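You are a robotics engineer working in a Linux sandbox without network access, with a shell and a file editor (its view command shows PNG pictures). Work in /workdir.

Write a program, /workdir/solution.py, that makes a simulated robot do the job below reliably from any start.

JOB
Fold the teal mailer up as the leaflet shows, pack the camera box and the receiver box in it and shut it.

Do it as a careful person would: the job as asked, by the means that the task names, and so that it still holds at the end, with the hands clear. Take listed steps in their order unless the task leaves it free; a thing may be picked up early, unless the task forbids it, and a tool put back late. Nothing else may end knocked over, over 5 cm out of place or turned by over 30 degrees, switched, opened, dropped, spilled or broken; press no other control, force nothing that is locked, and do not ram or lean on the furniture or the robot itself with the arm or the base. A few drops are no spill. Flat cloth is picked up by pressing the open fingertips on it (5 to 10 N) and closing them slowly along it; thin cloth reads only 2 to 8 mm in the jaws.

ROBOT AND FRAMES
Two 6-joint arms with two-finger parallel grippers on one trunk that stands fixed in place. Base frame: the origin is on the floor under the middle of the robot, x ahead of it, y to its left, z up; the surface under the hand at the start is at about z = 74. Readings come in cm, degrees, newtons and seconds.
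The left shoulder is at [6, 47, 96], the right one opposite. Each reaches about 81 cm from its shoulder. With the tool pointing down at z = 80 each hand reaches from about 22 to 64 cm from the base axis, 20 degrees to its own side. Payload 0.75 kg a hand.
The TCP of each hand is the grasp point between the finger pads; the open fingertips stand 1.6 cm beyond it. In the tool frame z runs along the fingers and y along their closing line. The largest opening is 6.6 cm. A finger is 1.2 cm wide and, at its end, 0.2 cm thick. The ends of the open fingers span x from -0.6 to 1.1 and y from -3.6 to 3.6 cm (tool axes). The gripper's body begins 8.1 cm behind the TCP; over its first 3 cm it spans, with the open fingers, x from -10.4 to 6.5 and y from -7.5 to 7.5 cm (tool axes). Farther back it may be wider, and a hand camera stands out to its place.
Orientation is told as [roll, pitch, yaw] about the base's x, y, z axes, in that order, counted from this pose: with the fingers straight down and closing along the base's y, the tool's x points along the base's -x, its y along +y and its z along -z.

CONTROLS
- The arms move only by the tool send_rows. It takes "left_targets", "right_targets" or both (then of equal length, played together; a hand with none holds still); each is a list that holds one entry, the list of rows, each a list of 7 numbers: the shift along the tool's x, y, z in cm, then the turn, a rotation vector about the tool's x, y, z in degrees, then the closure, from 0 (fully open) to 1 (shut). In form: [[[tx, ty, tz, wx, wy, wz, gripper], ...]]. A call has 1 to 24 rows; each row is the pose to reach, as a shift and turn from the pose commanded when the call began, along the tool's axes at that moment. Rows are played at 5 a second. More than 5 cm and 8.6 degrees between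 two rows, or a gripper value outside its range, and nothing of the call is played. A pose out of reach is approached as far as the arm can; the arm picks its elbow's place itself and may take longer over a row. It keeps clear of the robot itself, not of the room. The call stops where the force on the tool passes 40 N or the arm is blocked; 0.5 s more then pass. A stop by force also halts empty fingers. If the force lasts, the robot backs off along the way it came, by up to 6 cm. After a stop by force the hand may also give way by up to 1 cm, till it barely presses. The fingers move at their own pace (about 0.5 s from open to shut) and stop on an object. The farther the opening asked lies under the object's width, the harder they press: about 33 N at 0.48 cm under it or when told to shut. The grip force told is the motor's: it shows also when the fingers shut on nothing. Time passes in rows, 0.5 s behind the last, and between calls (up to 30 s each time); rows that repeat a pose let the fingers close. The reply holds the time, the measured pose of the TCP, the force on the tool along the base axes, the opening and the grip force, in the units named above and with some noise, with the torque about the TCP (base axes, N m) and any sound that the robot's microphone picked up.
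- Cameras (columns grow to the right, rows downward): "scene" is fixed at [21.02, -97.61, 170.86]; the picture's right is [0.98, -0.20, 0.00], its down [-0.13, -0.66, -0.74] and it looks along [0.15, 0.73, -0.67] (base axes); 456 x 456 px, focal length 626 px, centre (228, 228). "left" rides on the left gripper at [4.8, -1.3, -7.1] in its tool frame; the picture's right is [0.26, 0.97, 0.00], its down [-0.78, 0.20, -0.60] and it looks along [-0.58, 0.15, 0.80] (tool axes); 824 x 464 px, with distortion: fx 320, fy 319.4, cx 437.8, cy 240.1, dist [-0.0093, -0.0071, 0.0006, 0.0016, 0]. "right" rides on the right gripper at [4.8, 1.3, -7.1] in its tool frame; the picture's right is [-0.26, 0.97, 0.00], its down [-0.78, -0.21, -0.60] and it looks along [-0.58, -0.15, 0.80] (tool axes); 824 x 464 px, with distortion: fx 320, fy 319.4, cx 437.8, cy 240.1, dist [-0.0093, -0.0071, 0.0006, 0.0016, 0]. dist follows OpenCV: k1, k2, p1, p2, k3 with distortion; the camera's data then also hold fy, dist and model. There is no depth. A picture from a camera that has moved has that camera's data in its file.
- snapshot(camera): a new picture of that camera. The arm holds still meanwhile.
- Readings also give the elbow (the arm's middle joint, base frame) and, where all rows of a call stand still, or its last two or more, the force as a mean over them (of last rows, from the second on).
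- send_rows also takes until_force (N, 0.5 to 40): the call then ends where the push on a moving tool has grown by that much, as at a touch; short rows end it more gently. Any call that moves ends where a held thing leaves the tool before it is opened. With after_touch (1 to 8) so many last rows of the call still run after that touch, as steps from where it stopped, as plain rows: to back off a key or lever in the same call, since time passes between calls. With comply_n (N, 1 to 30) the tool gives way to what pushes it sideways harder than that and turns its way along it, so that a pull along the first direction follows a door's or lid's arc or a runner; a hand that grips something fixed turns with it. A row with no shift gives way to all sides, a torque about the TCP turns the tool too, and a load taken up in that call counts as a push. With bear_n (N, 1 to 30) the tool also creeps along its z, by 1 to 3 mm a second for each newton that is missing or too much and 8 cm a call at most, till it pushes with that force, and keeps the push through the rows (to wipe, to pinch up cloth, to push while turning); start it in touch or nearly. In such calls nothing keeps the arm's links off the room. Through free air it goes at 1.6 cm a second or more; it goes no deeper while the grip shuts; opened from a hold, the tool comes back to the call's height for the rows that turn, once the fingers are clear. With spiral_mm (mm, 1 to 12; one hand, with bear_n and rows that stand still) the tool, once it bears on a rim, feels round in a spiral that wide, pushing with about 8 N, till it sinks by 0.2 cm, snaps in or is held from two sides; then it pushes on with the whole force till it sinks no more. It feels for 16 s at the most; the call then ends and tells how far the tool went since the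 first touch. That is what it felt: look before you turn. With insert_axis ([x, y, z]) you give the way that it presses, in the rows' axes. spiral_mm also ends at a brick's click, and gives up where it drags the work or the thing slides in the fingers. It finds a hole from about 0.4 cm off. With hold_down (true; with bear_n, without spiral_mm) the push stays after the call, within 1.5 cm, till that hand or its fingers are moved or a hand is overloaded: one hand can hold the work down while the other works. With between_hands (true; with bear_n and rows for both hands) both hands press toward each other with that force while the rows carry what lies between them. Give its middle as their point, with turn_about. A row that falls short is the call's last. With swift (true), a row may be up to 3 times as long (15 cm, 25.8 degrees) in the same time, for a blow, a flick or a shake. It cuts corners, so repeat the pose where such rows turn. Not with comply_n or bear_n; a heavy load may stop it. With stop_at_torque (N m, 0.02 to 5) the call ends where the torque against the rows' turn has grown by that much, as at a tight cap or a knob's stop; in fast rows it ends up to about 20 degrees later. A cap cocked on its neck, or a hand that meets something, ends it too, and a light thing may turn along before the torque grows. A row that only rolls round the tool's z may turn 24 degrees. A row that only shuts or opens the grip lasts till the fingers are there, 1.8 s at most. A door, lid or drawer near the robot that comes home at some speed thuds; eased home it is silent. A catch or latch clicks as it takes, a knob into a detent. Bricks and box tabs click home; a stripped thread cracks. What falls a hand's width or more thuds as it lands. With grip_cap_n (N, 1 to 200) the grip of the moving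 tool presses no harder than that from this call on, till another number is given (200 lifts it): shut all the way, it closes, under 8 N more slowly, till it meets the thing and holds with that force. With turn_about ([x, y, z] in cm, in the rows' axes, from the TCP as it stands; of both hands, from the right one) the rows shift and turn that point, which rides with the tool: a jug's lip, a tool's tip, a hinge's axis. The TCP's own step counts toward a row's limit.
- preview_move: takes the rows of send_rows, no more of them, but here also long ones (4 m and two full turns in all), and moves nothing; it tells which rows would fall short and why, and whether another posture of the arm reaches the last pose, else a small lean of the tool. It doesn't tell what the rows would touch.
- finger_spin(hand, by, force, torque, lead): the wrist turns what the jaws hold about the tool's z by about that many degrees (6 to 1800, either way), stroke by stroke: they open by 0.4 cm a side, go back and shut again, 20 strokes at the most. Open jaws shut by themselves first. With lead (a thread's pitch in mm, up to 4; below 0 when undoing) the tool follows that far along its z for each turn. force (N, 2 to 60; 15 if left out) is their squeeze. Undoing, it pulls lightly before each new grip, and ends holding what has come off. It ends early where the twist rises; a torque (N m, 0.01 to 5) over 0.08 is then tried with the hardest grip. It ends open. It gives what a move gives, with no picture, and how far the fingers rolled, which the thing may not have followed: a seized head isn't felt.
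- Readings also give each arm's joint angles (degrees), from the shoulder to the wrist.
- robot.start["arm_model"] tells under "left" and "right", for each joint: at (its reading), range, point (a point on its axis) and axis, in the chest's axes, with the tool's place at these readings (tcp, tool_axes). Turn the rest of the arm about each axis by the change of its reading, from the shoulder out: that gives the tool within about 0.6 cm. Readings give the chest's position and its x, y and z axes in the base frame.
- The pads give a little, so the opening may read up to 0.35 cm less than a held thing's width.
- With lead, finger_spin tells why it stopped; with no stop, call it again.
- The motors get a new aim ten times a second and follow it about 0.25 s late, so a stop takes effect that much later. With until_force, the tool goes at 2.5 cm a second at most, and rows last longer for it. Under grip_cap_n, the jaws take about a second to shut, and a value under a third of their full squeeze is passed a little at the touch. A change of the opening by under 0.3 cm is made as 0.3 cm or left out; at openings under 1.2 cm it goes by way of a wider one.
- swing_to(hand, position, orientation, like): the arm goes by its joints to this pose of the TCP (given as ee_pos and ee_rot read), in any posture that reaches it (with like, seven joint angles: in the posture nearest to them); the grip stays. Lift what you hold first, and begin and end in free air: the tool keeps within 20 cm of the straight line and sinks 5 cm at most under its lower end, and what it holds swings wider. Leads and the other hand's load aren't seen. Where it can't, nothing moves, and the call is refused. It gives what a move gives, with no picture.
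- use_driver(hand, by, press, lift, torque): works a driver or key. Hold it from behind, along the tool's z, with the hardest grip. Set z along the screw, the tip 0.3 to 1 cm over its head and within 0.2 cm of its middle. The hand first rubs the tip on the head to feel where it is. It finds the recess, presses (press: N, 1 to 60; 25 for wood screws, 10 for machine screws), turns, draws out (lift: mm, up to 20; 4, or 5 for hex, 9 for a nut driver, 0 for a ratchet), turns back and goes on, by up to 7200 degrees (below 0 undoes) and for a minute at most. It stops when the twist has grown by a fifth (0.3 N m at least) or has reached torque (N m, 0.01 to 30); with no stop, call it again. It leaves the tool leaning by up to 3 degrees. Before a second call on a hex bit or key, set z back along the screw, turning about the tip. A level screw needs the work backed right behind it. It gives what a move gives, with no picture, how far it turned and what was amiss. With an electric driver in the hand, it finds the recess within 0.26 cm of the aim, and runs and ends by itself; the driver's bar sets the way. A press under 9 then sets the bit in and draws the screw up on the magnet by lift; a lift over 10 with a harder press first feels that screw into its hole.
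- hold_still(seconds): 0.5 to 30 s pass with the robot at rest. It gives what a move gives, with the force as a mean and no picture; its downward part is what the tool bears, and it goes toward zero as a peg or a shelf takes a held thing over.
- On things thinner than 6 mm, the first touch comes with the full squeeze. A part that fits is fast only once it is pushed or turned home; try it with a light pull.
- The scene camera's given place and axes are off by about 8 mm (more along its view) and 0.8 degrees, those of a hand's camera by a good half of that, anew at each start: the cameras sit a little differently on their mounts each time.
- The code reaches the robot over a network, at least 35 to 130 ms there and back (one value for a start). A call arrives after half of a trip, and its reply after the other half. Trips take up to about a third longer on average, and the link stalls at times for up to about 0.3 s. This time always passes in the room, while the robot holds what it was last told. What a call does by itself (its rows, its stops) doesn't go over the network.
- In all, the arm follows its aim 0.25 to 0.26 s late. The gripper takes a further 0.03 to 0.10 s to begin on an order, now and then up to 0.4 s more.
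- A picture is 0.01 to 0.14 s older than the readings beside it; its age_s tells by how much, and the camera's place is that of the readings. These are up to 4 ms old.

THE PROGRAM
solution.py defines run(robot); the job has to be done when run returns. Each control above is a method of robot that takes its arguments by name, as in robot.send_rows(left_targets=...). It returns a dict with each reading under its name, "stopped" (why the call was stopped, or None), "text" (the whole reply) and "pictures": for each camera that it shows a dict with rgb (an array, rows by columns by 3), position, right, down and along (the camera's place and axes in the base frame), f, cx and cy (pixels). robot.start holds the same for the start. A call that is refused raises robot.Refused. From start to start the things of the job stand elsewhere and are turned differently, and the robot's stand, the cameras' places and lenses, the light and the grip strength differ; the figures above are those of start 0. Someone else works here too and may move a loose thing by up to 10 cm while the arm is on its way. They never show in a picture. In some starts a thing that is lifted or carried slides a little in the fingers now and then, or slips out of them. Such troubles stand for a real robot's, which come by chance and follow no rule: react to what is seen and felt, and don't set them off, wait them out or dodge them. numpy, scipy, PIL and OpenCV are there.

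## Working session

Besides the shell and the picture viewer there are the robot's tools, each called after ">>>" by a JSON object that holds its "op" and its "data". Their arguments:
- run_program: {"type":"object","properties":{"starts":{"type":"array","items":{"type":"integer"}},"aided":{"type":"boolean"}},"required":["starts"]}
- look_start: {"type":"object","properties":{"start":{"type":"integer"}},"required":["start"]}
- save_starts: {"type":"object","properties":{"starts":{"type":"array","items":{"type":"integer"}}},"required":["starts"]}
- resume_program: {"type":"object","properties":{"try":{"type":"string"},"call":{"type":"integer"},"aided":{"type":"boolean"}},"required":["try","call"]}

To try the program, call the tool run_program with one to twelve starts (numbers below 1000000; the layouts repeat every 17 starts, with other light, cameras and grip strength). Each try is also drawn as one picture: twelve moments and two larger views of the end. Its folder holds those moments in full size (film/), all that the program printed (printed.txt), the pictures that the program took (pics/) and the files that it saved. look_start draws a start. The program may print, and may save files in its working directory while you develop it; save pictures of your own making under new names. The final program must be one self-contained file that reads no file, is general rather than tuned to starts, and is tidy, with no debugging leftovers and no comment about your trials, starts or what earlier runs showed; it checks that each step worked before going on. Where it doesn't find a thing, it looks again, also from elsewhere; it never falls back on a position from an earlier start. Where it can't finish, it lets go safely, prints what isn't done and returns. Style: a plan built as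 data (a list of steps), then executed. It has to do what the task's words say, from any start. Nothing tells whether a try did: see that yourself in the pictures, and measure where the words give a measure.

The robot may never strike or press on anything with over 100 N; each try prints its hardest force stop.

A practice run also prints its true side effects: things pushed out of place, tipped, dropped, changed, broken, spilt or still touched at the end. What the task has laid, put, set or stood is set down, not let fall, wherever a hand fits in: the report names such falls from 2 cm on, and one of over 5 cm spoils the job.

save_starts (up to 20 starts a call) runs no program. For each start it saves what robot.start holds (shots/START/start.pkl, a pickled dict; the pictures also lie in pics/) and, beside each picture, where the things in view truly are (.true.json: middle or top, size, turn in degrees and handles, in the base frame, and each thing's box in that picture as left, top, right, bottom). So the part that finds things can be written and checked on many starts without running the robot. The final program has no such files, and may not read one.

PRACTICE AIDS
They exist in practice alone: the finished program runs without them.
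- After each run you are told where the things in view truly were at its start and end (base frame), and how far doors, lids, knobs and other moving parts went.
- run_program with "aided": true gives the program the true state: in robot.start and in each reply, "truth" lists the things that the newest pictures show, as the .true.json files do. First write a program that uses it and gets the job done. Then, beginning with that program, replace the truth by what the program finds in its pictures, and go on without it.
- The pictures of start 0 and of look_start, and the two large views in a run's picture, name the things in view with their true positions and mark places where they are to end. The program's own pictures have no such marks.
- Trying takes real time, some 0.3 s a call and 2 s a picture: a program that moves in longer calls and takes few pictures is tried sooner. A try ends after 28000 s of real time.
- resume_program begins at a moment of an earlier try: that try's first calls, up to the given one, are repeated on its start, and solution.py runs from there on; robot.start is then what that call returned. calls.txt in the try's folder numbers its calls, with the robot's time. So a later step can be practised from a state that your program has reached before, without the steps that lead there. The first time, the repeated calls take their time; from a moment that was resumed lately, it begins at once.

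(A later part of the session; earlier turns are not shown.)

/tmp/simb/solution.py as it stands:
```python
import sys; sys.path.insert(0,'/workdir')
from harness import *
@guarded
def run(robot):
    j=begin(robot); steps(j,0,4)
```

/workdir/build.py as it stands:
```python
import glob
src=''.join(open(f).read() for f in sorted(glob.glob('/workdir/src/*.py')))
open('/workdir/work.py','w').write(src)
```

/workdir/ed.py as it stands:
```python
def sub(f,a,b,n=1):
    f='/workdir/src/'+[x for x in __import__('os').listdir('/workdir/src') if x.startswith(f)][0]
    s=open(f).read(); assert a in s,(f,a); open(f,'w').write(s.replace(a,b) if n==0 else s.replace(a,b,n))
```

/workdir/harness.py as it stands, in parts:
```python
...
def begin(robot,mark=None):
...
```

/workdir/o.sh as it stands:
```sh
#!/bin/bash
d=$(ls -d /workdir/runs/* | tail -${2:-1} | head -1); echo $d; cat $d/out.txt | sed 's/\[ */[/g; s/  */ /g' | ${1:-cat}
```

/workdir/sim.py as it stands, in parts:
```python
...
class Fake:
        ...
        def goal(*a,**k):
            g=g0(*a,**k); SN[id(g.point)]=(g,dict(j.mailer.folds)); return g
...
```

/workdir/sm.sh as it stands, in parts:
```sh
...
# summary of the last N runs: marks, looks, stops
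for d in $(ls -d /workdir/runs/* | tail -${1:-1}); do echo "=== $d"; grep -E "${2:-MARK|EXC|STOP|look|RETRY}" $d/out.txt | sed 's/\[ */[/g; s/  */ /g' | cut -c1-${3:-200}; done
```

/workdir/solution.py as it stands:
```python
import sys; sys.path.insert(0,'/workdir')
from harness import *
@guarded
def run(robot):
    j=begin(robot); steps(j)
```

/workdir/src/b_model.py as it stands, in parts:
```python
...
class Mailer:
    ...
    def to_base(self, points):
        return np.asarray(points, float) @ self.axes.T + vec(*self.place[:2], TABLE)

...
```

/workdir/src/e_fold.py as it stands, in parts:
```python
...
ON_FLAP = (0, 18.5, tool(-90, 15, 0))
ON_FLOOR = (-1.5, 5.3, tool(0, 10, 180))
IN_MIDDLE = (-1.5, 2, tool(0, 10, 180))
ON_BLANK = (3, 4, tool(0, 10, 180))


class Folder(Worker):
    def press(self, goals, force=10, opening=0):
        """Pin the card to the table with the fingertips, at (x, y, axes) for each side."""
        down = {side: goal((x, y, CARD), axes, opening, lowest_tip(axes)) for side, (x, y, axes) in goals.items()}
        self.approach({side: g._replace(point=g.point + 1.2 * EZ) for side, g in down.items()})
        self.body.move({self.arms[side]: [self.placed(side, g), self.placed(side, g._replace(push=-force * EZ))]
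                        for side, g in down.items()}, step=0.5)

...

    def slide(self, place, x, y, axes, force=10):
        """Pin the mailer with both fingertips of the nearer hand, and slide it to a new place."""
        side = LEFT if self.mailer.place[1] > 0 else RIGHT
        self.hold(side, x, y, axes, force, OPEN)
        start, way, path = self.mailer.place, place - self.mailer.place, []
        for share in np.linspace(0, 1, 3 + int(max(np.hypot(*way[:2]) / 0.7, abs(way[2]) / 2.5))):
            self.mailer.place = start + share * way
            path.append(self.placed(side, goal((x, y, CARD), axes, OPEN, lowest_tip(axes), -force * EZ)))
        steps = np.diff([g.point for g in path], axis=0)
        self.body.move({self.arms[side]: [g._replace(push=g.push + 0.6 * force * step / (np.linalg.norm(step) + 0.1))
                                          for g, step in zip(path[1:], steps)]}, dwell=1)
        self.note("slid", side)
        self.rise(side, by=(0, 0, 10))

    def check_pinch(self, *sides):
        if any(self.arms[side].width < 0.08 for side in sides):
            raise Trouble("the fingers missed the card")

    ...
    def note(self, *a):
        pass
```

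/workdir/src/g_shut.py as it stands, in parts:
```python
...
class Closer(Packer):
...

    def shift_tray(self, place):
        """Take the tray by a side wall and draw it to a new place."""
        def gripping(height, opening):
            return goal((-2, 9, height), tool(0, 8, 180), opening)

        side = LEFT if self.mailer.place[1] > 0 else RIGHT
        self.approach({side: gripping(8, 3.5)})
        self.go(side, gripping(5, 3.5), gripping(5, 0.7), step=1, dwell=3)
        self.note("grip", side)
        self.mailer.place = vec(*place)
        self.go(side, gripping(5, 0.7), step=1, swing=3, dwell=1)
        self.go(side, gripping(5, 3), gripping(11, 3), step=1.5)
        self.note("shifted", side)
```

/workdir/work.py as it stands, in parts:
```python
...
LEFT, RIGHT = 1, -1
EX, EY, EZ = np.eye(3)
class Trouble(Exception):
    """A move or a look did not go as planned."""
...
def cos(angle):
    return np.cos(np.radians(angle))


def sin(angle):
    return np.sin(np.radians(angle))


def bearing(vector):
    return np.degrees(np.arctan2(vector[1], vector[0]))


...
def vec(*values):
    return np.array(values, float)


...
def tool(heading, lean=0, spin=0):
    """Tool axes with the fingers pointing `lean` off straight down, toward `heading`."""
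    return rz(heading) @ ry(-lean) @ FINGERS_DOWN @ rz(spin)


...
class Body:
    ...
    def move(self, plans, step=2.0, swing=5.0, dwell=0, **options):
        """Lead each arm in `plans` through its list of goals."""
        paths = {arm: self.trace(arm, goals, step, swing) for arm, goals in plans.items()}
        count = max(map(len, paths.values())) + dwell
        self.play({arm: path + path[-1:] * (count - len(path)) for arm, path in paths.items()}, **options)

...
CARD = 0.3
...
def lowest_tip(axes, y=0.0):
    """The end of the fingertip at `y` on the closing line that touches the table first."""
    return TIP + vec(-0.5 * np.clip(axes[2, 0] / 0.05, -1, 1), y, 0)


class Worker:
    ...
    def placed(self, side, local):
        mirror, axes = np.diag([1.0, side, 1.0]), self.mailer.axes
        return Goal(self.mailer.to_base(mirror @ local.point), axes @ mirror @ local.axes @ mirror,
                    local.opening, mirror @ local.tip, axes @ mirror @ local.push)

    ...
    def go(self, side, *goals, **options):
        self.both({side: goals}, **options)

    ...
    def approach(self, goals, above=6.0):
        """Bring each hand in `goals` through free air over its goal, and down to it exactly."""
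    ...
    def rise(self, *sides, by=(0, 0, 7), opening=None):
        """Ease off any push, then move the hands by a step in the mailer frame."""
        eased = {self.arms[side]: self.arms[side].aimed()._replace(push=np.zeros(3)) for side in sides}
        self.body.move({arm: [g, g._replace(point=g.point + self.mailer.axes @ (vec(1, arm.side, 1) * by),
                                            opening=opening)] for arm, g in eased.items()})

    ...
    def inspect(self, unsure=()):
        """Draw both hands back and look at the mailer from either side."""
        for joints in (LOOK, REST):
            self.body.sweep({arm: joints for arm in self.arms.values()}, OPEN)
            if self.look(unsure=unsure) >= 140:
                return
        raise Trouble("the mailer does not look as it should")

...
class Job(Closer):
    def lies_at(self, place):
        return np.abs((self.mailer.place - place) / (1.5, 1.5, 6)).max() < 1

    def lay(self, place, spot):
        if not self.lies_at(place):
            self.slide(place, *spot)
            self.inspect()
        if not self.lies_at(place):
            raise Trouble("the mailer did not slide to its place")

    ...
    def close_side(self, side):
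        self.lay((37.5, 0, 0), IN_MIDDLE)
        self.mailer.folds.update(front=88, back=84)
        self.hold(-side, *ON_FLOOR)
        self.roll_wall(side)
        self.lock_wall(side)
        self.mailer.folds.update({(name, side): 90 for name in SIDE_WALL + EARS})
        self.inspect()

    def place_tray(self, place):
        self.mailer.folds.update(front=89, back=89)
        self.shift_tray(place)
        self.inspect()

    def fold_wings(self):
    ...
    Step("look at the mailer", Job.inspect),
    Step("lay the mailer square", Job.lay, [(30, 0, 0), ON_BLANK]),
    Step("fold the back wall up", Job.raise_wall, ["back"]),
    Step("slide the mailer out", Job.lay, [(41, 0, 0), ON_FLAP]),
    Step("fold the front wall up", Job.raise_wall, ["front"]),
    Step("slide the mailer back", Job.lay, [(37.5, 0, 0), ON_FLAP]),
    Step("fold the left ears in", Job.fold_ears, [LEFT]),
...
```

```bash
cd /workdir; for s in 2 14 1; do echo "=== $s"; sed -n '/## 4/,$p' runs/101_start$s/out.txt | sed 's/\[ */[/g; s/  */ /g' | grep -E 'slid|look' | cut -c1-130; done; for s in 13 15; do echo "=== $s"; grep -E 'slid|RETRY| over .*tip.-0| left |look' runs/101_start$s/out.txt | sed 's/\[ */[/g; s/  */ /g; s/ F=.*//' | cut -c1-110; done; grep -h -B1 -A1 STOP runs/101_start10/out.txt | cut -c1-200
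```

```text
=== 2
83 slid r tip[3.7 4.2 0.3] e[0.3 0.2 -0.1] F[4 2 15] w6.56/0 M=(29.4,-1.5,74.1,29.0,0)
88 look [29.4 -1.8 28.8] d [0. -0.3 -0.2] n 300 s [0. 0.] 0.4s
RETRY Trouble at 'lay the mailer square': the mailer did not slide to its place.
100 look [29.4 -1.8 28.8] d [0. -0.3 -0.2] n 302 s [0. 0.] 0.2s
108 slid r tip[3.6 4.1 0.3] e[0.1 0.1 -0.1] F[2 5 16] w6.56/0 M=(29.2,-1.5,74.1,29.0,0)
113 look [29.2 -1.9 28. ] d [0. -0.3 0. ] n 292 s [0. 0.] 0.3s
RETRY Trouble at 'lay the mailer square': the mailer did not slide to its place.
125 look [29.2 -1.9 28. ] d [0. -0.3 0. ] n 299 s [0. 0.] 0.2s
133 slid r tip[3.4 4.1 0.3] e[-0.1 0.1 -0.1] F[1 7 17] w6.56/0 M=(29.2,-1.6,74.1,28.0,0)
138 look [29.2 -1.9 28. ] d [0. -0.3 -0. ] n 297 s [0. 0.] 0.4s
RETRY Trouble at 'lay the mailer square': the mailer did not slide to its place.
=== 14
99 look [28.9 2.3 -31.4] d [-0.3 0.2 -0.4] n 266 s [0. 0.] 0.3s
118 look [28.7 2.4 -31.3] d [-0.3 0.2 -0.3] n 264 s [0. 0.] 0.3s
=== 1
88 slid r tip[3.8 4.3 0.5] e[0.3 0.3 0.1] F[-2 12 18] w6.56/0 M=(31.0,-1.9,74.1,-19.0,0)
93 look [31.3 -2.1 -19.2] d [0.3 -0.2 -0.2] n 303 s [0. 0.] 0.4s
RETRY Trouble at 'lay the mailer square': the mailer did not slide to its place.
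105 look [31.3 -2.1 -19.2] d [0.3 -0.2 -0.2] n 302 s [0. 0.] 0.2s
110 slid r tip[3.8 4.4 0.5] e[0.3 0.4 0.1] F[-3 12 18] w6.50/0 M=(31.1,-0.7,74.1,-17.0,0)
115 look [31.4 -0.9 -16.8] d [0.3 -0.3 0.2] n 292 s [0. 0.] 0.3s
RETRY Trouble at 'lay the mailer square': the mailer did not slide to its place.
127 look [31.3 -0.9 -16.8] d [0.2 -0.3 0.2] n 291 s [0. 0.] 0.2s
131 slid r tip[3.8 4.4 0.4] e[0.3 0.4 0.1] F[-2 12 20] w6.46/0 M=(31.1,-0.5,74.1,-16.0,0)
136 look [31.3 -0.6 -16.2] d [0.3 -0.2 -0.2] n 288 s [0. 0.] 0.4s
RETRY Trouble at 'lay the mailer square': the mailer did not slide to its place.
=== 13
## 3 look at the mailer
71 look [33.2 6.7 1. ] d [-0.4 -0.1 -0. ] n 336 s [0. 0.] 0.2s
78 slid l tip[4. 4.5 0.3] e[0.5 0.5 -0. ] F[2 10 16] w6.60/0 M=(31.3,2.1,74.1,1.0,0)
83 look [30.8 1.9 0.9] d [-0.4 -0.1 -0.1] n 299 s [0. 0.] 0.2s
RETRY Trouble at 'lay the mailer square': the mailer did not slide to its place.
95 look [30.8 1.9 0.9] d [-0.4 -0.1 -0.1] n 301 s [0. 0.] 0.2s
101 slid l tip[3.7 4.5 0.4] e[0.2 0.5 -0. ] F[0 11 17] w6.60/0 M=(30.8,0.9,74.1,1.0,0)
106 look [30.3 0.6 0.8] d [-0.4 -0.2 -0.2] n 287 s [0. 0.] 0.2s
142 look [29.8 0.9 2.5] d [-0.4 -0.1 -0.5] n 203 s [0. 0.] B=84/83 LBe=-34/-34 RBe=-1/-1 1.4s
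## 6 slide the mailer out
147 slid l tip[-0.3 17.8 0.4] e[-0.3 -0.2 0. ] F[-11 2 16] w6.51/0 LBe=-32 LFe=1
152 look [40. -0.3 -2.4] d [-0.4 -0.2 -0.4] n 423 s [0.02 0.01] B=79/79 LBe=-35/-33 RBe=-1/-1 0.3s
188 look [39.9 -0.1 -2.3] d [-0.4 -0.1 -0.3] n 484 s [0.03 0.02]
## 8 slide the mailer back
195 slid r tip[-0. 18.2 0.4] e[-0. 0.2 0. ] F[10 -2 11] w6.60/0 RFe=-20
200 look [37.9 -0. -1.5] d [-0.4 -0.1 -0.5] n 452 s [0. 0.02]
## 9 fold the left ears in
243 look [37.8 0.1 -1.2] d [-0.4 -0.1 -0.2] n 433 s [0. 0.]
283 look [37.7 -0.1 -1.7] d [-0.4 -0.2 0.3] n 464 s [0. 0.]
## 11 roll the left wall over its ears
319 over r tip[-0.4 -5.2 6.4] e[-0. -0. 0.1] F[0 -2 4] w0.00/26 Lt=77 Lo=79
320 left l tip[-3.9 15.5 10.3] e[-0.1 0.1 0. ] F[4 -3 -4] w0.00/24 Li=30 LBe=88
342 look [37.9 0.1 -5. ] d [-0.4 -0.2 -0. ] n 430 s [0. 0.]
376 over l tip[-0.4 -5. 6.4] e[-0. 0.2 -0. ] F[0 -1 4] w0.00/24 Rt=80
377 left r tip[-3.6 15.3 10.3] e[0.2 -0.1 0. ] F[4 -3 -5] w0.00/25 
401 look [37.9 -0.1 -1.8] d [-0.4 -0.1 0.2] n 426 s [0. 0.]
410 look [39.8 -0.4 0.1] d [-0.4 -0.2 0.1] n 432 s [0. 0.]
## 16 look at the tray
471 look [40. -0.4 0.1] d [-0.3 -0.1 0.1] n 421 s [0. 0.]
491 look [40.2 -0.3 0.9] d [-0.4 -0.1 -0.1] n 457 s [0. 0.]
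510 look [40.5 -0.6 2.7] d [-0.4 -0.2 0.7] n 214 s [0.]
534 look [40.5 -0.6 2.6] d [-0.4 -0.2 -0.4] n 414 s [0. 0.]
=== 15
## 3 look at the mailer
68 look [32.8 5.8 -6.5] d [0.6 0.2 0.5] n 327 s [0. 0.] 0.2s
74 slid l tip[4. 4.5 0.4] e[0.5 0.5 0. ] F[1 12 17] w6.52/0 M=(30.2,1.5,74.1,-4.0,0)
79 look [30.7 1.6 -4.2] d [0.5 0.2 -0.2] n 299 s [0. 0.] 0.3s
RETRY Trouble at 'lay the mailer square': the mailer did not slide to its place.
91 look [30.7 1.7 -4.2] d [0.5 0.3 -0.2] n 298 s [0. 0.] 0.2s
98 slid l tip[3.7 4.5 0.4] e[0.2 0.5 0. ] F[0 12 18] w6.54/0 M=(29.9,0.3,74.1,-3.0,0)
103 look [30.4 0.5 -3.3] d [0.6 0.2 -0.3] n 289 s [0. 0.] 0.3s
139 look [29.8 1. -1.5] d [0.6 0.3 0.5] n 203 s [0.01 0. ] B=83/83 LBe=-35/-35 RBe=-1/-1 1.4s
## 6 slide the mailer out
146 slid l tip[-0.4 17.9 0.4] e[-0.4 -0.1 -0. ] F[-13 4 18] w6.52/0 B=80 LFe=1 M=(39.3,-0.3,74.2,-2.0,0)
151 look [39.9 0. -1.8] d [0.5 0.3 0.2] n 398 s [0. 0.] B=80/80 LBe=-37/-35 RBe=-1/-1 0.3s
187 look [39.9 -0. -1.9] d [0.6 0.3 0.1] n 493 s [0. 0.]
## 8 slide the mailer back
192 slid r tip[-0.1 18.3 0.5] e[-0.1 0.3 0.1] F[10 -2 10] w6.60/0 Ro=-1 Rt=0 Ri=0 B=82
197 look [38.1 -0.1 -1.4] d [0.5 0.3 0.6] n 462 s [0. 0.]
## 9 fold the left ears in
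238 look [37.9 -0.1 -1. ] d [0.5 0.3 0. ] n 412 s [0. 0.]
284 look [37.8 -0.2 -1.2] d [0.5 0.2 -0.2] n 453 s [0.01 0. ]
## 11 roll the left wall over its ears
317 over r tip[-0.4 -5. 6.5] e[-0.1 0.2 0.1] F[0 0 3] w0.00/24 Li=29 Lt=76 M=(37.3,-0.4,74.2,-1.0,0)
318 left l tip[-3.8 15.4 10.2] e[0. 0. -0.1] F[5 -3 -4] w0.00/26 LBe=87 Lt=77 Lo=79
340 look [38.1 -0. -3.7] d [0.5 0.3 0.3] n 398 s [0.02 0. ]
373 over l tip[-0.6 -5.2 6.5] e[-0.2 0. 0.1] F[0 -1 3] w0.00/26 Ro=82 Rt=94
374 left r tip[-3.9 15.6 10.1] e[-0.1 0.2 -0.2] F[3 -3 -5] w0.00/26 
398 look [37.8 -0.4 0.1] d [0.6 0.2 0.1] n 407 s [0.03 0. ]
410 look [39.9 -0.1 0.1] d [0.5 0.3 0.1] n 429 s [0.01 0. ]
## 16 look at the tray
482 look [39.9 -0.1 0. ] d [0.6 0.2 0. ] n 426 s [0.01 0. ]
502 look [40.1 -0.1 -0.2] d [0.6 0.3 -0.2] n 434 s [0. 0.]
521 look [40.4 -0.5 1.3] d [0.6 0.2 0.3] n 215 s [0.]
545 look [40.3 -0.5 1.4] d [0.5 0.3 0.4] n 390 s [0. 0.]
   NOTE 72 stopped in row 24 (left hand) : the force on the tool passed its limit at 40 N (the readings are from after the stop); the commanded
   STOP 72 stopped in row 24 (left hand): the force on the tool passed its limit at 40 N (the readings are from after the stop); the commanded pose is now the measured one
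RETRY Trouble at 'lay the mailer square': a move was cut short: stopped in row 24 (left hand): the force on the tool passed its limit at 40 N (the readings are from after the stop); the commanded pose
```

```bash
cd /workdir && python3 - <<'EOF'
from ed import sub
old=open('old/src_100/e_fold.py').read()
a=old.index('    def slide(self'); b=old.index('    def check_pinch')
s=open('src/e_fold.py').read()
a2=s.index('    def slide(self'); b2=s.index('    def check_pinch')
s=s[:a2]+'''    def slide(self, place, twist, force=8):
        """Pin both outer walls, not too near the robot, and slide the blank to a new place."""
        def upright(side):
            reach = self.mailer.to_base((x, side * y, 0)) - self.arms[side].shoulder
            lean = np.degrees(np.arcsin(np.clip((np.hypot(*reach[:2]) - 53) / 20, 0, 0.7)))
            return tool(side * (bearing(reach) - self.mailer.place[2]), lean, side * bearing(reach) + twist)

        start, way, y = self.mailer.place, place - self.mailer.place, 13.5
        x = np.clip((28 - start[0] + y * abs(sin(start[2]))) / cos(start[2]), 0, 4.5) if twist < 45 else -2.5
        self.press({side: (x, y, upright(side)) for side in self.arms}, force)
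        paths = {side: [] for side in self.arms}
        for share in np.linspace(0, 1, 3 + int(max(np.hypot(*way[:2]) / 0.7, abs(way[2]) / 2.5))):
            self.mailer.place = start + share * way
            for side, path in paths.items():
                axes = upright(side)
                path.append(self.placed(side, goal((x, y, CARD), axes, 0, lowest_tip(axes), -force * EZ)))
        for path in paths.values():
            for k in range(1, len(path)):
                heading = path[k].point - path[k - 1].point
                path[k] = path[k]._replace(push=path[k].push + 0.6 * force * heading / (np.linalg.norm(heading) + 0.01))
        self.body.move({self.arms[side]: path for side, path in paths.items()}, dwell=1)
        self.note("slid", LEFT), self.note("slid", RIGHT)
        self.rise(LEFT, RIGHT)

    def shift_tray(self, place):
        """Take the tray by its front wall and draw it to a new place."""
        def gripping(height, opening):
            return goal((-5.65, 4, height), tool(-90, 12, 0), opening)

        side = LEFT if self.mailer.place[1] > 0 else RIGHT
        self.approach({side: gripping(8, 5)})
        self.go(side, gripping(4, 5), gripping(4, 0.8), gripping(4, 0), step=1, dwell=3)
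        self.note("grip", side)
        self.check_pinch(side)
        self.mailer.place = vec(*place)
        self.go(side, gripping(4, 0), step=1, swing=3, dwell=1)
        self.go(side, gripping(4, 3), gripping(11, 3), step=1.5)
        self.note("shifted", side)

'''+s[b2:]
s=s.replace('IN_MIDDLE = (-1.5, 2, tool(0, 10, 180))\nON_BLANK = (3, 4, tool(0, 10, 180))\n','')
open('src/e_fold.py','w').write(s)
s=open('src/g_shut.py').read()
s=s[:s.index('\n    def shift_tray')]
open('src/g_shut.py','w').write(s)
sub('h','def lay(self, place, spot):','def lay(self, place, twist):')
sub('h','self.slide(place, *spot)','self.slide(place, twist)')
sub('h','[(30, 0, 0), ON_BLANK]','[(30, 0, 0), 10]')
sub('h','[(41, 0, 0), ON_FLAP]','[(41, 0, 0), 55]')
sub('h','[(37.5, 0, 0), ON_FLAP]','[(37.5, 0, 0), 55]')
sub('h','''        self.lay((37.5, 0, 0), IN_MIDDLE)
''','''        if not self.lies_at((37.5, 0, 0)):
            self.place_tray((37.5, 0, 0))
''')
sub('h','''        self.mailer.folds.update(front=89, back=89)
        self.shift_tray(place)
        self.inspect()
''','''        self.mailer.folds["front"] = 89
        self.shift_tray(place)
        self.inspect()
        if not self.lies_at(place):
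            raise Trouble("the tray did not come to its place")
''')
EOF
python3 build.py; grep -A3 '## 4' runs/100_start2/out.txt runs/100_start14/out.txt | grep NOTE | cut -c1-220; cd /tmp/simb; for p in "32 -5 -16" "31 -8 -28" "29.5 -1.4 30" "39 -10 -31" "39 18 37" "34 -10 -29" "35 -12 1" "38 -7 -37" "41 13 27" "35.5 4 31" "31 -7 20" "31.6 2 -38" "29 6 -4"; do echo $p $(PYTHONPATH=/tmp/simb:/workdir:$PYTHONPATH python3 sim.py $p 2>&1 | grep -E 'slide|Err|Trouble'| sed 's/.*{/{/' | cut -c1-150); done
```

```text
runs/100_start2/out.txt-   NOTE 81 left hand out of reach, approached as far as the arm can : row 3 (row 3: the arm would meet the robot's body; short by 0.6 cm and 0.0 degrees)
runs/100_start14/out.txt-   NOTE 96 right hand out of reach, approached as far as the arm can : row 2 (row 2: the arm would meet the robot's body; short by 0.4 cm and 0.0 degrees)
32 -5 -16
31 -8 -28
29.5 -1.4 30
39 -10 -31
39 18 37 {r q4: 12.3} {r q4: 11.2} {r q4: 9.3}
34 -10 -29
35 -12 1
38 -7 -37
41 13 27
35.5 4 31
31 -7 20
31.6 2 -38
29 6 -4
```

```bash
cd /workdir && cp work.py /tmp/work_keep.py; sed -i 's/cos(start\[2\]), 0, 4.5)/cos(start[2]), 0, 0)/' work.py; cd /tmp/simb; for p in "29.5 -1.4 30" "31.6 2 -38" "31 -8 -28"; do echo old $p $(PYTHONPATH=/tmp/simb:/workdir:$PYTHONPATH python3 sim.py $p 2>&1 | grep -E 'slide|Err|Trouble'| sed 's/.*{/{/' | cut -c1-150); done; cd /workdir; sed -i 's/cos(start\[2\]), 0, 0)/cos(start[2]), -2.5, 4.5)/' work.py; cd /tmp/simb;  for p in "39 18 37" "41 13 27" "39 -10 -31" "35 -12 1" "34 7 1"; do echo neg $p $(PYTHONPATH=/tmp/simb:/workdir:$PYTHONPATH python3 sim.py $p 2>&1 | grep -E 'slide|Err|Trouble'| sed 's/.*{/{/' | cut -c1-150); done; cd /workdir; python3 build.py;  python3 sim.py | grep -E 'slide|shift|calls'
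```

```text
old 29.5 -1.4 30 {l plate: 1.0} {l plate: -0.2} {l plate: -0.2}
old 31.6 2 -38 {r plate: 1.0} {r plate: -0.2} {r plate: -0.2}
old 31 -8 -28 {r plate: 1.0} {r plate: 0.6} {r plate: 0.6}
neg 39 18 37
neg 41 13 27
neg 39 -10 -31
neg 35 -12 1
neg 34 7 1
slide:853 lay:1324 carry_out:1392 {l mount-Lid: -0.1, l mount-Lw: -0.1, r mount-Lid: -0.1, r mount-Rw: -0.1}
calls 327 rows 3230
```

```bash
cd /workdir && python3 - <<'EOF'
from ed import sub
sub('e','def slide(self, place, twist, force=8):','def slide(self, place, force=8):')
sub('e','''        start, way, y = self.mailer.place, place - self.mailer.place, 13.5
        x = np.clip((28 - start[0] + y * abs(sin(start[2]))) / cos(start[2]), 0, 4.5) if twist < 45 else -2.5
''','''        start, way = self.mailer.place, place - self.mailer.place
        x, y, twist = -2.5, 13.5, 55
        if not self.mailer.folds["back"]:
            x, twist = np.clip((28 - start[0] + y * abs(sin(start[2]))) / cos(start[2]), x, 4.5), 10
''')
sub('h','def lay(self, place, twist):','def lay(self, place):')
sub('h','self.slide(place, twist)','self.slide(place)')
sub('h','[(30, 0, 0), 10]','[(30, 0, 0)]')
sub('h','[(41, 0, 0), 55]','[(41, 0, 0)]')
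sub('h','[(37.5, 0, 0), 55]','[(37.5, 0, 0)]')
EOF
python3 build.py; cat > solution.py <<'EOF'
import sys; sys.path.insert(0,'/workdir')
from harness import *
@guarded
def run(robot):
    j=begin(robot,'095_start4:s9')
    for place in ((40,3,18),(37.5,0,0),(40,-3,-18),(37.5,0,0)):
        j.place_tray(place)
EOF
python3 sim.py | cut -c1-200
```

```text
calls 24 rows 194
```

>>> {"op": "resume_program", "data": {"try": "095_start4", "call": 263, "aided": true}}

```text
start 4: the program ran to its end; ended at 635 s after 47 calls; force stops 0; side effects: none; picture: runs/102_start4/film.png
truly, at the start (base frame, cm): teal mailer middle [39.2, 18.1, 74.1], turned -53.0 degrees; camera box middle [36.1, 41.1, 75.0], turned 19.0 degrees; teal mailer inside top [39.6, 18.3, 74.3], turned -53.0 degrees; receiver box middle [38.5, -27.2, 74.9], turned 18.0 degrees; teal mailer right front ear middle [39.3, 3.7, 74.1], turned to -0.0 degrees (shut 90.0, open 0.0); teal mailer left back ear middle [39.2, 32.5, 74.1], turned to 0.0 degrees (shut 90.0, open 0.0); teal mailer left lid wing middle [46.8, 37.0, 74.1], turned to 0.0 degrees (shut 90.0, open 0.0); teal mailer front wall middle [32.3, 12.7, 74.1], turned to 0.0 degrees (shut 90.0, open 0.0); teal mailer left wall top middle [29.5, 30.8, 74.1], turned to 0.0 degrees (shut 90.0, open 0.0); teal mailer left outer wall middle [31.7, 28.0, 74.1], turned to -0.0 degrees (shut 90.0, open 0.0); teal mailer left inner wall middle [27.5, 33.5, 74.1], turned to 0.0 degrees (shut 90.0, open 0.0); teal mailer lid middle [53.1, 28.6, 74.1], turned to -0.0 degrees (shut 90.0, open 0.0); teal mailer back wall middle [46.2, 23.4, 74.1], turned to -0.0 degrees (shut 90.0, open 0.0); teal mailer right outer wall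 middle [46.8, 8.1, 74.1], turned to -0.0 degrees (shut 90.0, open 0.0); teal mailer right wall top middle [48.9, 5.3, 74.1], turned to 0.0 degrees (shut 90.0, open 0.0); teal mailer tuck flap middle [59.7, 33.7, 74.1], turned to -0.0 degrees (shut 90.0, open 0.0)
truly, at the end (base frame, cm): teal mailer middle [37.6, -0.5, 74.1], turned -91.0 degrees; teal mailer inside top [38.0, -0.6, 74.3], turned -91.0 degrees; teal mailer right lid wing middle [45.4, -11.2, 85.7], turned to 0.1 degrees (shut 90.0, open 0.0); teal mailer left lid wing middle [45.7, 9.9, 85.7], turned to 0.0 degrees (shut 90.0, open 0.0); teal mailer tuck flap middle [47.2, -0.7, 93.8], turned to -0.0 degrees (shut 90.0, open 0.0); teal mailer right front ear middle [34.3, -9.8, 77.2], turned to 82.8 degrees (shut 90.0, open 0.0); teal mailer left front ear middle [34.6, 8.7, 77.2], turned to 84.0 degrees (shut 90.0, open 0.0); teal mailer right back ear middle [41.3, -9.8, 77.6], turned to 84.3 degrees (shut 90.0, open 0.0); teal mailer lid middle [45.6, -0.7, 85.7], turned to 0.0 degrees (shut 90.0, open 0.0); teal mailer left inner wall middle [37.8, 18.9, 74.2], turned to 0.5 degrees (shut 90.0, open 0.0); teal mailer left back ear middle [41.5, 8.6, 77.6], turned to 85.1 degrees (shut 90.0, open 0.0); teal mailer right inner wall middle [37.3, -20.0, 74.2], turned to 0.4 degrees (shut 90.0, open 0.0); teal mailer left wall top middle [37.8, 15.4, 74.2], turned to -0.2 degrees (shut 90.0, open 0.0); teal mailer right wall top middle [37.4, -16.5, 74.2], turned to -0.0 degrees (shut 90.0, open 0.0); teal mailer left outer wall middle [37.7, 11.9, 74.2], turned to 0.3 degrees (shut 90.0, open 0.0); teal mailer right outer wall middle [37.4, -13.0, 74.2], turned to 0.1 degrees (shut 90.0, open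 0.0)
truly, parts that move: teal mailer right front ear turns from 90 (shut) to 0 (open) degrees: -0 at the start, -0 to 82.9 on the way, 82.8 at the end; teal mailer left back ear turns from 90 (shut) to 0 (open) degrees: 0 at the start, 0 to 85.1 on the way, 85.1 at the end; teal mailer left lid wing turns from 90 (shut) to 0 (open) degrees: 0 at the start, 0 to 0 on the way, 0 at the end; teal mailer front wall turns from 90 (shut) to 0 (open) degrees: 0 at the start, 0 to 90.3 on the way, 90.2 at the end; teal mailer left wall top turns from 90 (shut) to 0 (open) degrees: 0 at the start, -0.2 to 0 on the way, -0.2 at the end; teal mailer left outer wall turns from 90 (shut) to 0 (open) degrees: -0 at the start, -0 to 0.4 on the way, 0.3 at the end; teal mailer left inner wall turns from 90 (shut) to 0 (open) degrees: 0 at the start, 0 to 0.5 on the way, 0.5 at the end; teal mailer lid turns from 90 (shut) to 0 (open) degrees: -0 at the start, -0 to -0 on the way, 0 at the end
```

```bash
cd /workdir; ./o.sh | cut -c1-190
```

```text
/workdir/runs/102_start4
269 grip l tip[-5.6 4.2 3.9] e[0. 0.2 -0.1] F[1 0 6] w0.17/33 F=89 Li=0 B=83 M=(37.2,-0.2,74.1,2.0,0)
271 shifted l tip[-5.6 4.3 10.8] e[0.1 0.3 -0.2] F[0 0 -5] w2.99/0 F=90 B=81 M=(39.7,2.3,74.1,17.0,0)
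275 look [39.9 2.7 17.6] d [0.2 0.4 0.6] n 395 s [0.03 0. ] F=84/90 B=81/81 LFe=86/84 LBe=85/85 RFe=88/83 RBe=84/84 0.2s
280 grip l tip[-5.6 4.3 3.7] e[0. 0.3 -0.3] F[2 -3 6] w0.17/33 M=(39.8,2.3,74.2,17.0,0)
282 shifted l tip[-5.7 4.1 10.7] e[-0. 0.1 -0.3] F[0 -1 -5] w2.99/0 B=80 M=(37.3,-0.3,74.1,0.0,0)
286 look [37.5 0. 0.5] d [0.2 0.3 0.5] n 440 s [0. 0.] F=80/90 B=80/80 LFe=85/84 LBe=84/85 RFe=87/83 RBe=84/84 0.2s
292 grip l tip[-5.6 4.2 3.9] e[0. 0.2 -0.1] F[1 1 6] w0.17/33 
294 shifted l tip[-5.7 4.1 10.8] e[-0.1 0.1 -0.2] F[2 -1 -4] w2.99/0 B=79 M=(39.7,-3.2,74.1,-18.0,0)
298 look [39.9 -2.9 -17.5] d [0.2 0.3 0.5] n 398 s [0. 0.] F=84/90 B=79/79 LFe=85/84 LBe=84/85 RFe=90/83 RBe=85/84 0.2s
304 grip r tip[-5.8 4.1 3.9] e[-0.1 0.1 -0.1] F[-3 6 5] w0.17/33 
306 shifted r tip[-5.9 4.2 10.7] e[-0.2 0.2 -0.3] F[0 0 -5] w2.99/0 B=78 M=(37.6,-0.5,74.1,-1.0,0)
310 look [37.8 -0.2 -0.5] d [0.2 0.3 0.5] n 436 s [0. 0.01] F=79/90 B=79/78 LFe=85/84 LBe=85/85 RFe=89/83 RBe=85/84 0.3s
```

```bash
cd /workdir && cat runs/*/out.txt 2>/dev/null | grep -E 'NOTE|STOP' | sed 's/[0-9.]\+/N/g; s/left\|right/H/g' | cut -c1-110 | sort | uniq -c | sort -rn | head -14; grep -c '' runs/101_start*/out.txt | tr '\n' ' '; echo; grep -E 'RETRY' runs/10[01]_start*/out.txt | grep -E 'box' | cut -c1-160; sed -n '/## 1 /,/## 3/p' runs/100_start14/out.txt | sed 's/\[ */[/g; s/  */ /g' | cut -c1-130 | head -24
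```

```text
     22    NOTE N heard : click, click
     16    STOP N stopped in row N (H hand): the force on the tool passed its limit at N N (the readings are from afte
     16    NOTE N stopped in row N (H hand) : the force on the tool passed its limit at N N (the readings are from aft
     11    NOTE N H hand out of reach, approached as far as the arm can : row N (row N: the arm would meet the robot's
      6    NOTE N H hand out of reach, approached as far as the arm can : row N (row N: joint N at its end (N is at th
      2    STOP N stopped in row N (H hand): the held thing H the tool; the commanded pose is now the measured one
      2    NOTE N stopped in row N (H hand) : the held thing H the tool; the commanded pose is now the measured one
      1    NOTE H hand out of reach, approached as far as the arm can : row N (row N: joint N, N at its end (N is at t
runs/101_start0/out.txt:35 runs/101_start1/out.txt:35 runs/101_start10/out.txt:30 runs/101_start11/out.txt:35 runs/101_start12/out.txt:36 runs/101_start13/out.txt:258 runs/101_start14/out.txt:32 runs/101_start15/out.txt:258 runs/101_start2/out.txt:35 runs/101_start4/out.txt:30 runs/101_start6/out.txt:35 runs/101_start9/out.txt:35 
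runs/100_start14/out.txt:RETRY Trouble at 'set the camera box aside': a box is not in the jaws.
## 1 set the camera box aside
46 box [35.7 37.6 156. ] 0.53 
49 box [35.5 37.5 156. ] 0.70 
 moved 50 camera box [42.7, 39.5, 75.0] 164.0 0
53 grip l tip[-18.2 30.3 0.6] e[0.1 0. 0.1] F[-1 -1 2] w3.99/0 
RETRY Trouble at 'set the camera box aside': a box is not in the jaws.
65 look [31.3 2.4 -37.9] d [-0.3 0.2 0.1] n 281 0.2s
68 box [42.4 39.7 164. ] 0.61 
MARK s1 call 69 t=108 
## 2 set the receiver box aside
72 box [36.3 -31.9 80. ] 0.84 
75 box [36.3 -31.9 80. ] 0.80 
80 grip r tip[25. 23.9 0.3] e[0. 0. -0.2] F[-2 2 3] w4.09/12 
 moved 81 receiver box [36.7, -32.0, 77.0] -101.0 0
 moved 82 receiver box [36.1, -43.3, 77.0] 180.0 1
 moved 83 receiver box [35.9, -43.3, 75.0] 179.0 1
MARK s2 call 86 t=136 
## 3 look at the mailer
```

```bash
cd /workdir && grep -l 'held thing' runs/*/out.txt; grep -h -B4 -A3 'STOP.*held thing' runs/*/out.txt | sed 's/\[ */[/g; s/  */ /g' | cut -c1-150; for d in runs/10[01]_start*; do grep -E 'moved' $d/out.txt | awk -v d=${d#runs/} '$NF>3 {print d, $0}'; done | head -20
```

```text
runs/069_start6/out.txt
runs/072_start6/out.txt
263 roll 150 l tip[-1.4 7.9 2.8] e[0.1 -0.1 0.4] F[0 -2 4] w3.11/1 Li=67 LBe=89
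267 roll 165 l tip[-1.6 8.4 2.5] e[-0.1 -0.1 0.2] F[-4 5 4] w1.99/2 Lo=89 Lt=84 B=83 Li=82
268 roll 175 l tip[-1.6 8.6 2.5] e[-0.1 -0.2 0.3] F[-4 4 4] w1.54/10 Lt=76 Li=95 M=(37.7,0.3,74.1,1.0,0)
 NOTE 269 stopped in row 2 (left hand) : the held thing left the tool; the commanded pose is now the measured one
 STOP 269 stopped in row 2 (left hand): the held thing left the tool; the commanded pose is now the measured one
EXC Trouble('a move was cut short: stopped in row 2 (left hand): the held thing left the tool; the commanded pose is now the measured one') [('run', 9
--
261 roll 100 l tip[-1.5 7.4 5.4] e[0. 0.2 0. ] F[-4 6 4] w5.35/0 Lo=79 Lt=14 Li=97 LBe=87
262 roll 125 l tip[-1.5 7.3 3.9] e[0. -0.1 0.2] F[-1 -1 5] w4.65/1 Lo=86 LFe=89 B=81 Li=114 LBe=88
263 roll 150 l tip[-1.6 7.8 2.9] e[-0.1 -0.2 0.4] F[0 -1 3] w3.36/1 Lo=90 LFe=90 Lt=16 Li=133 F=87 LBe=90
 NOTE 267 stopped in row 3 (left hand) : the held thing left the tool; the commanded pose is now the measured one
 STOP 267 stopped in row 3 (left hand): the held thing left the tool; the commanded pose is now the measured one
EXC Trouble('a move was cut short: stopped in row 3 (left hand): the held thing left the tool; the commanded pose is now the measured one') [('run', 9
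100_start16    moved 435 camera box [35.1, 33.7, 84.9] 115.0 17
100_start16    moved 469 receiver box [39.5, -29.6, 85.0] 150.0 4
100_start3    moved 441 camera box [37.2, 30.0, 85.1] 32.0 5
100_start5    moved 403 camera box [37.9, 30.1, 84.7] -149.0 8
100_start7    moved 380 camera box [37.1, 29.4, 85.0] -153.0 4
100_start8    moved 401 camera box [38.1, 29.1, 85.3] -154.0 4
100_start8    moved 433 receiver box [37.6, -31.8, 84.9] 124.0 8
101_start13    moved 421 camera box [38.9, 32.4, 84.6] -98.0 14
101_start13    moved 449 receiver box [38.9, -30.3, 85.0] -32.0 4
101_start15    moved 423 camera box [37.9, 30.5, 85.0] 55.0 8
101_start15    moved 457 receiver box [37.8, -29.5, 85.1] 154.0 4
```

```bash
cd /workdir && grep -B8 -A1 'STOP' runs/100_start15/out.txt | head -12 | sed 's/\[ */[/g; s/  */ /g' | cut -c1-150; grep -B5 'did not get under' runs/100_start16/out.txt | sed 's/\[ */[/g; s/  */ /g' | cut -c1-150; grep -h -E ' (arc|off|under) .*tip.-1' runs/10[01]_start*/out.txt | grep -E ' under ' | awk '{print $5,$6}' | sort | uniq -c | tr '\n' ';'; sed -n 140,145p runs/100_start15/calls.txt | cut -c1-200
```

```text
123 slid r tip[-2.7 13.5 0.3] e[-0.2 -0. 0. ] F[-10 4 14] w0.00/23 
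128 look [40.6 0. -0.5] d [0.5 0.2 0.5] n 412 B=79/79 LBe=-35/-34 RBe=-1/-1 0.2s
MARK s6 call 128 t=245 LBe=-34 B=79
## 7 fold the front wall up
140 at l tip[-8.9 14.1 0. ] e[-0.5 -0. 0. ] F[-6 16 4] w6.60/1 B=80 M=(40.1,-0.2,74.2,0.0,0)
141 arc l tip[-8.9 13.3 3. ] e[-0.5 0.6 -0.7] F[-1 7 -3] w6.60/1 LFe=36
143 low l tip[-8.9 15.3 0.3] e[-0.1 0. -0. ] F[-1 3 3] w6.56/0 LFe=14
 NOTE 144 stopped in row 8 (left hand) : the force on the tool passed its limit at 40 N (the readings are from after the stop); the commanded
 STOP 144 stopped in row 8 (left hand): the force on the tool passed its limit at 40 N (the readings are from after the stop); the commanded pose is n
RETRY Trouble at 'fold the front wall up': a move was cut short: stopped in row 8 (left hand): the force on the tool passed its limit at 40 N (the rea
## 11 roll the left wall over its ears
271 at l tip[-1.5 22.3 0.1] e[0. -0.1 0.1] F[-2 13 1] w6.60/0 Li=0 B=83 M=(37.5,0.6,74.1,1.0,0)
272 arc l tip[-2.2 19.4 5.1] e[-0.8 -0.2 -0.5] F[0 0 -4] w6.56/0 Lt=5
278 off l tip[-1.4 23.2 0.6] e[0.1 -0. -0.1] F[-3 -1 3] w6.56/0 
279 under l tip[-1.3 22.3 0.6] e[0.2 0.7 -0.2] F[-4 5 4] w6.60/1 B=82
RETRY Trouble at 'roll the left wall over its ears': the finger did not get under the side wall.
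      1 21.6 0.9];      1 21.7 0.6];      1 21.7 0.7];      6 21.7 0.8];      2 21.7 0.9];      1 21.7 1.;      4 21.8 0.6];      5 21.8 0.7];      1 21.8 0.8];      1 21.8 1.;      1 21.9 0.6];      1 21.9 0.7];      1 22.3 0.6];140 262.4 s send_rows
141 265.8 s send_rows
142 267.2 s send_rows
143 269.7 s send_rows
144 272.1 s send_rows
145 273.3 s send_rows
```

```bash
cd /workdir && grep -h -E '^[0-9]+ low ' runs/10[01]_start*/out.txt | sed 's/\[ */[/g; s/  */ /g' | grep -o -E 'L[FB]e=[-0-9]+' | sort | uniq -c | tr '\n' ';'; echo; grep -h -E '^[0-9]+ in ' runs/10[01]_start*/out.txt | sed 's/\[ */[/g; s/  */ /g' | sed -E 's/.*tip\[[^ ]+ ([^ ]+) ([^]]+)\].*F\[([^]]*)\].*/\1,\2:\3/' | tr '\n' ';'
```

```text
      2 LBe=12;      8 LBe=13;      2 LBe=14;      5 LFe=14;      2 LFe=16;      1 LFe=17;      1 LFe=18;      1 LFe=19;      3 LFe=20;
12.3,0.2:-9 8 5;12.2,0.3:-2 6 2;12.2,0.3:-6 6 2;12.2,0.2:-2 7 4;12.2,0.1:-6 5 3;13.5,0.2:-13 24 19;12.4,0.2:-9 7 2;12.5,0.3:-2 8 5;12.2,0.1:-7 6 3;12.3,0.3:-1 7 3;12.3,0.3:-8 6 3;13.4,0.1:-11 21 15;12.9,0.3:-7 10 7;13.2,0.2:-14 24 20;12.4,0.3:-7 6 2;13.6,0.1:-10 22 17;12.6,0.3:-7 6 4;13.5,0.2:-13 24 20;12.3,0.3:-8 6 2;12.2,0.3:-1 6 2;12.3,0.2:-7 6 3;12.3,0.3:-1 7 3;12.4,0.2:-9 7 3;13.5,0.1:-12 22 18;
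```

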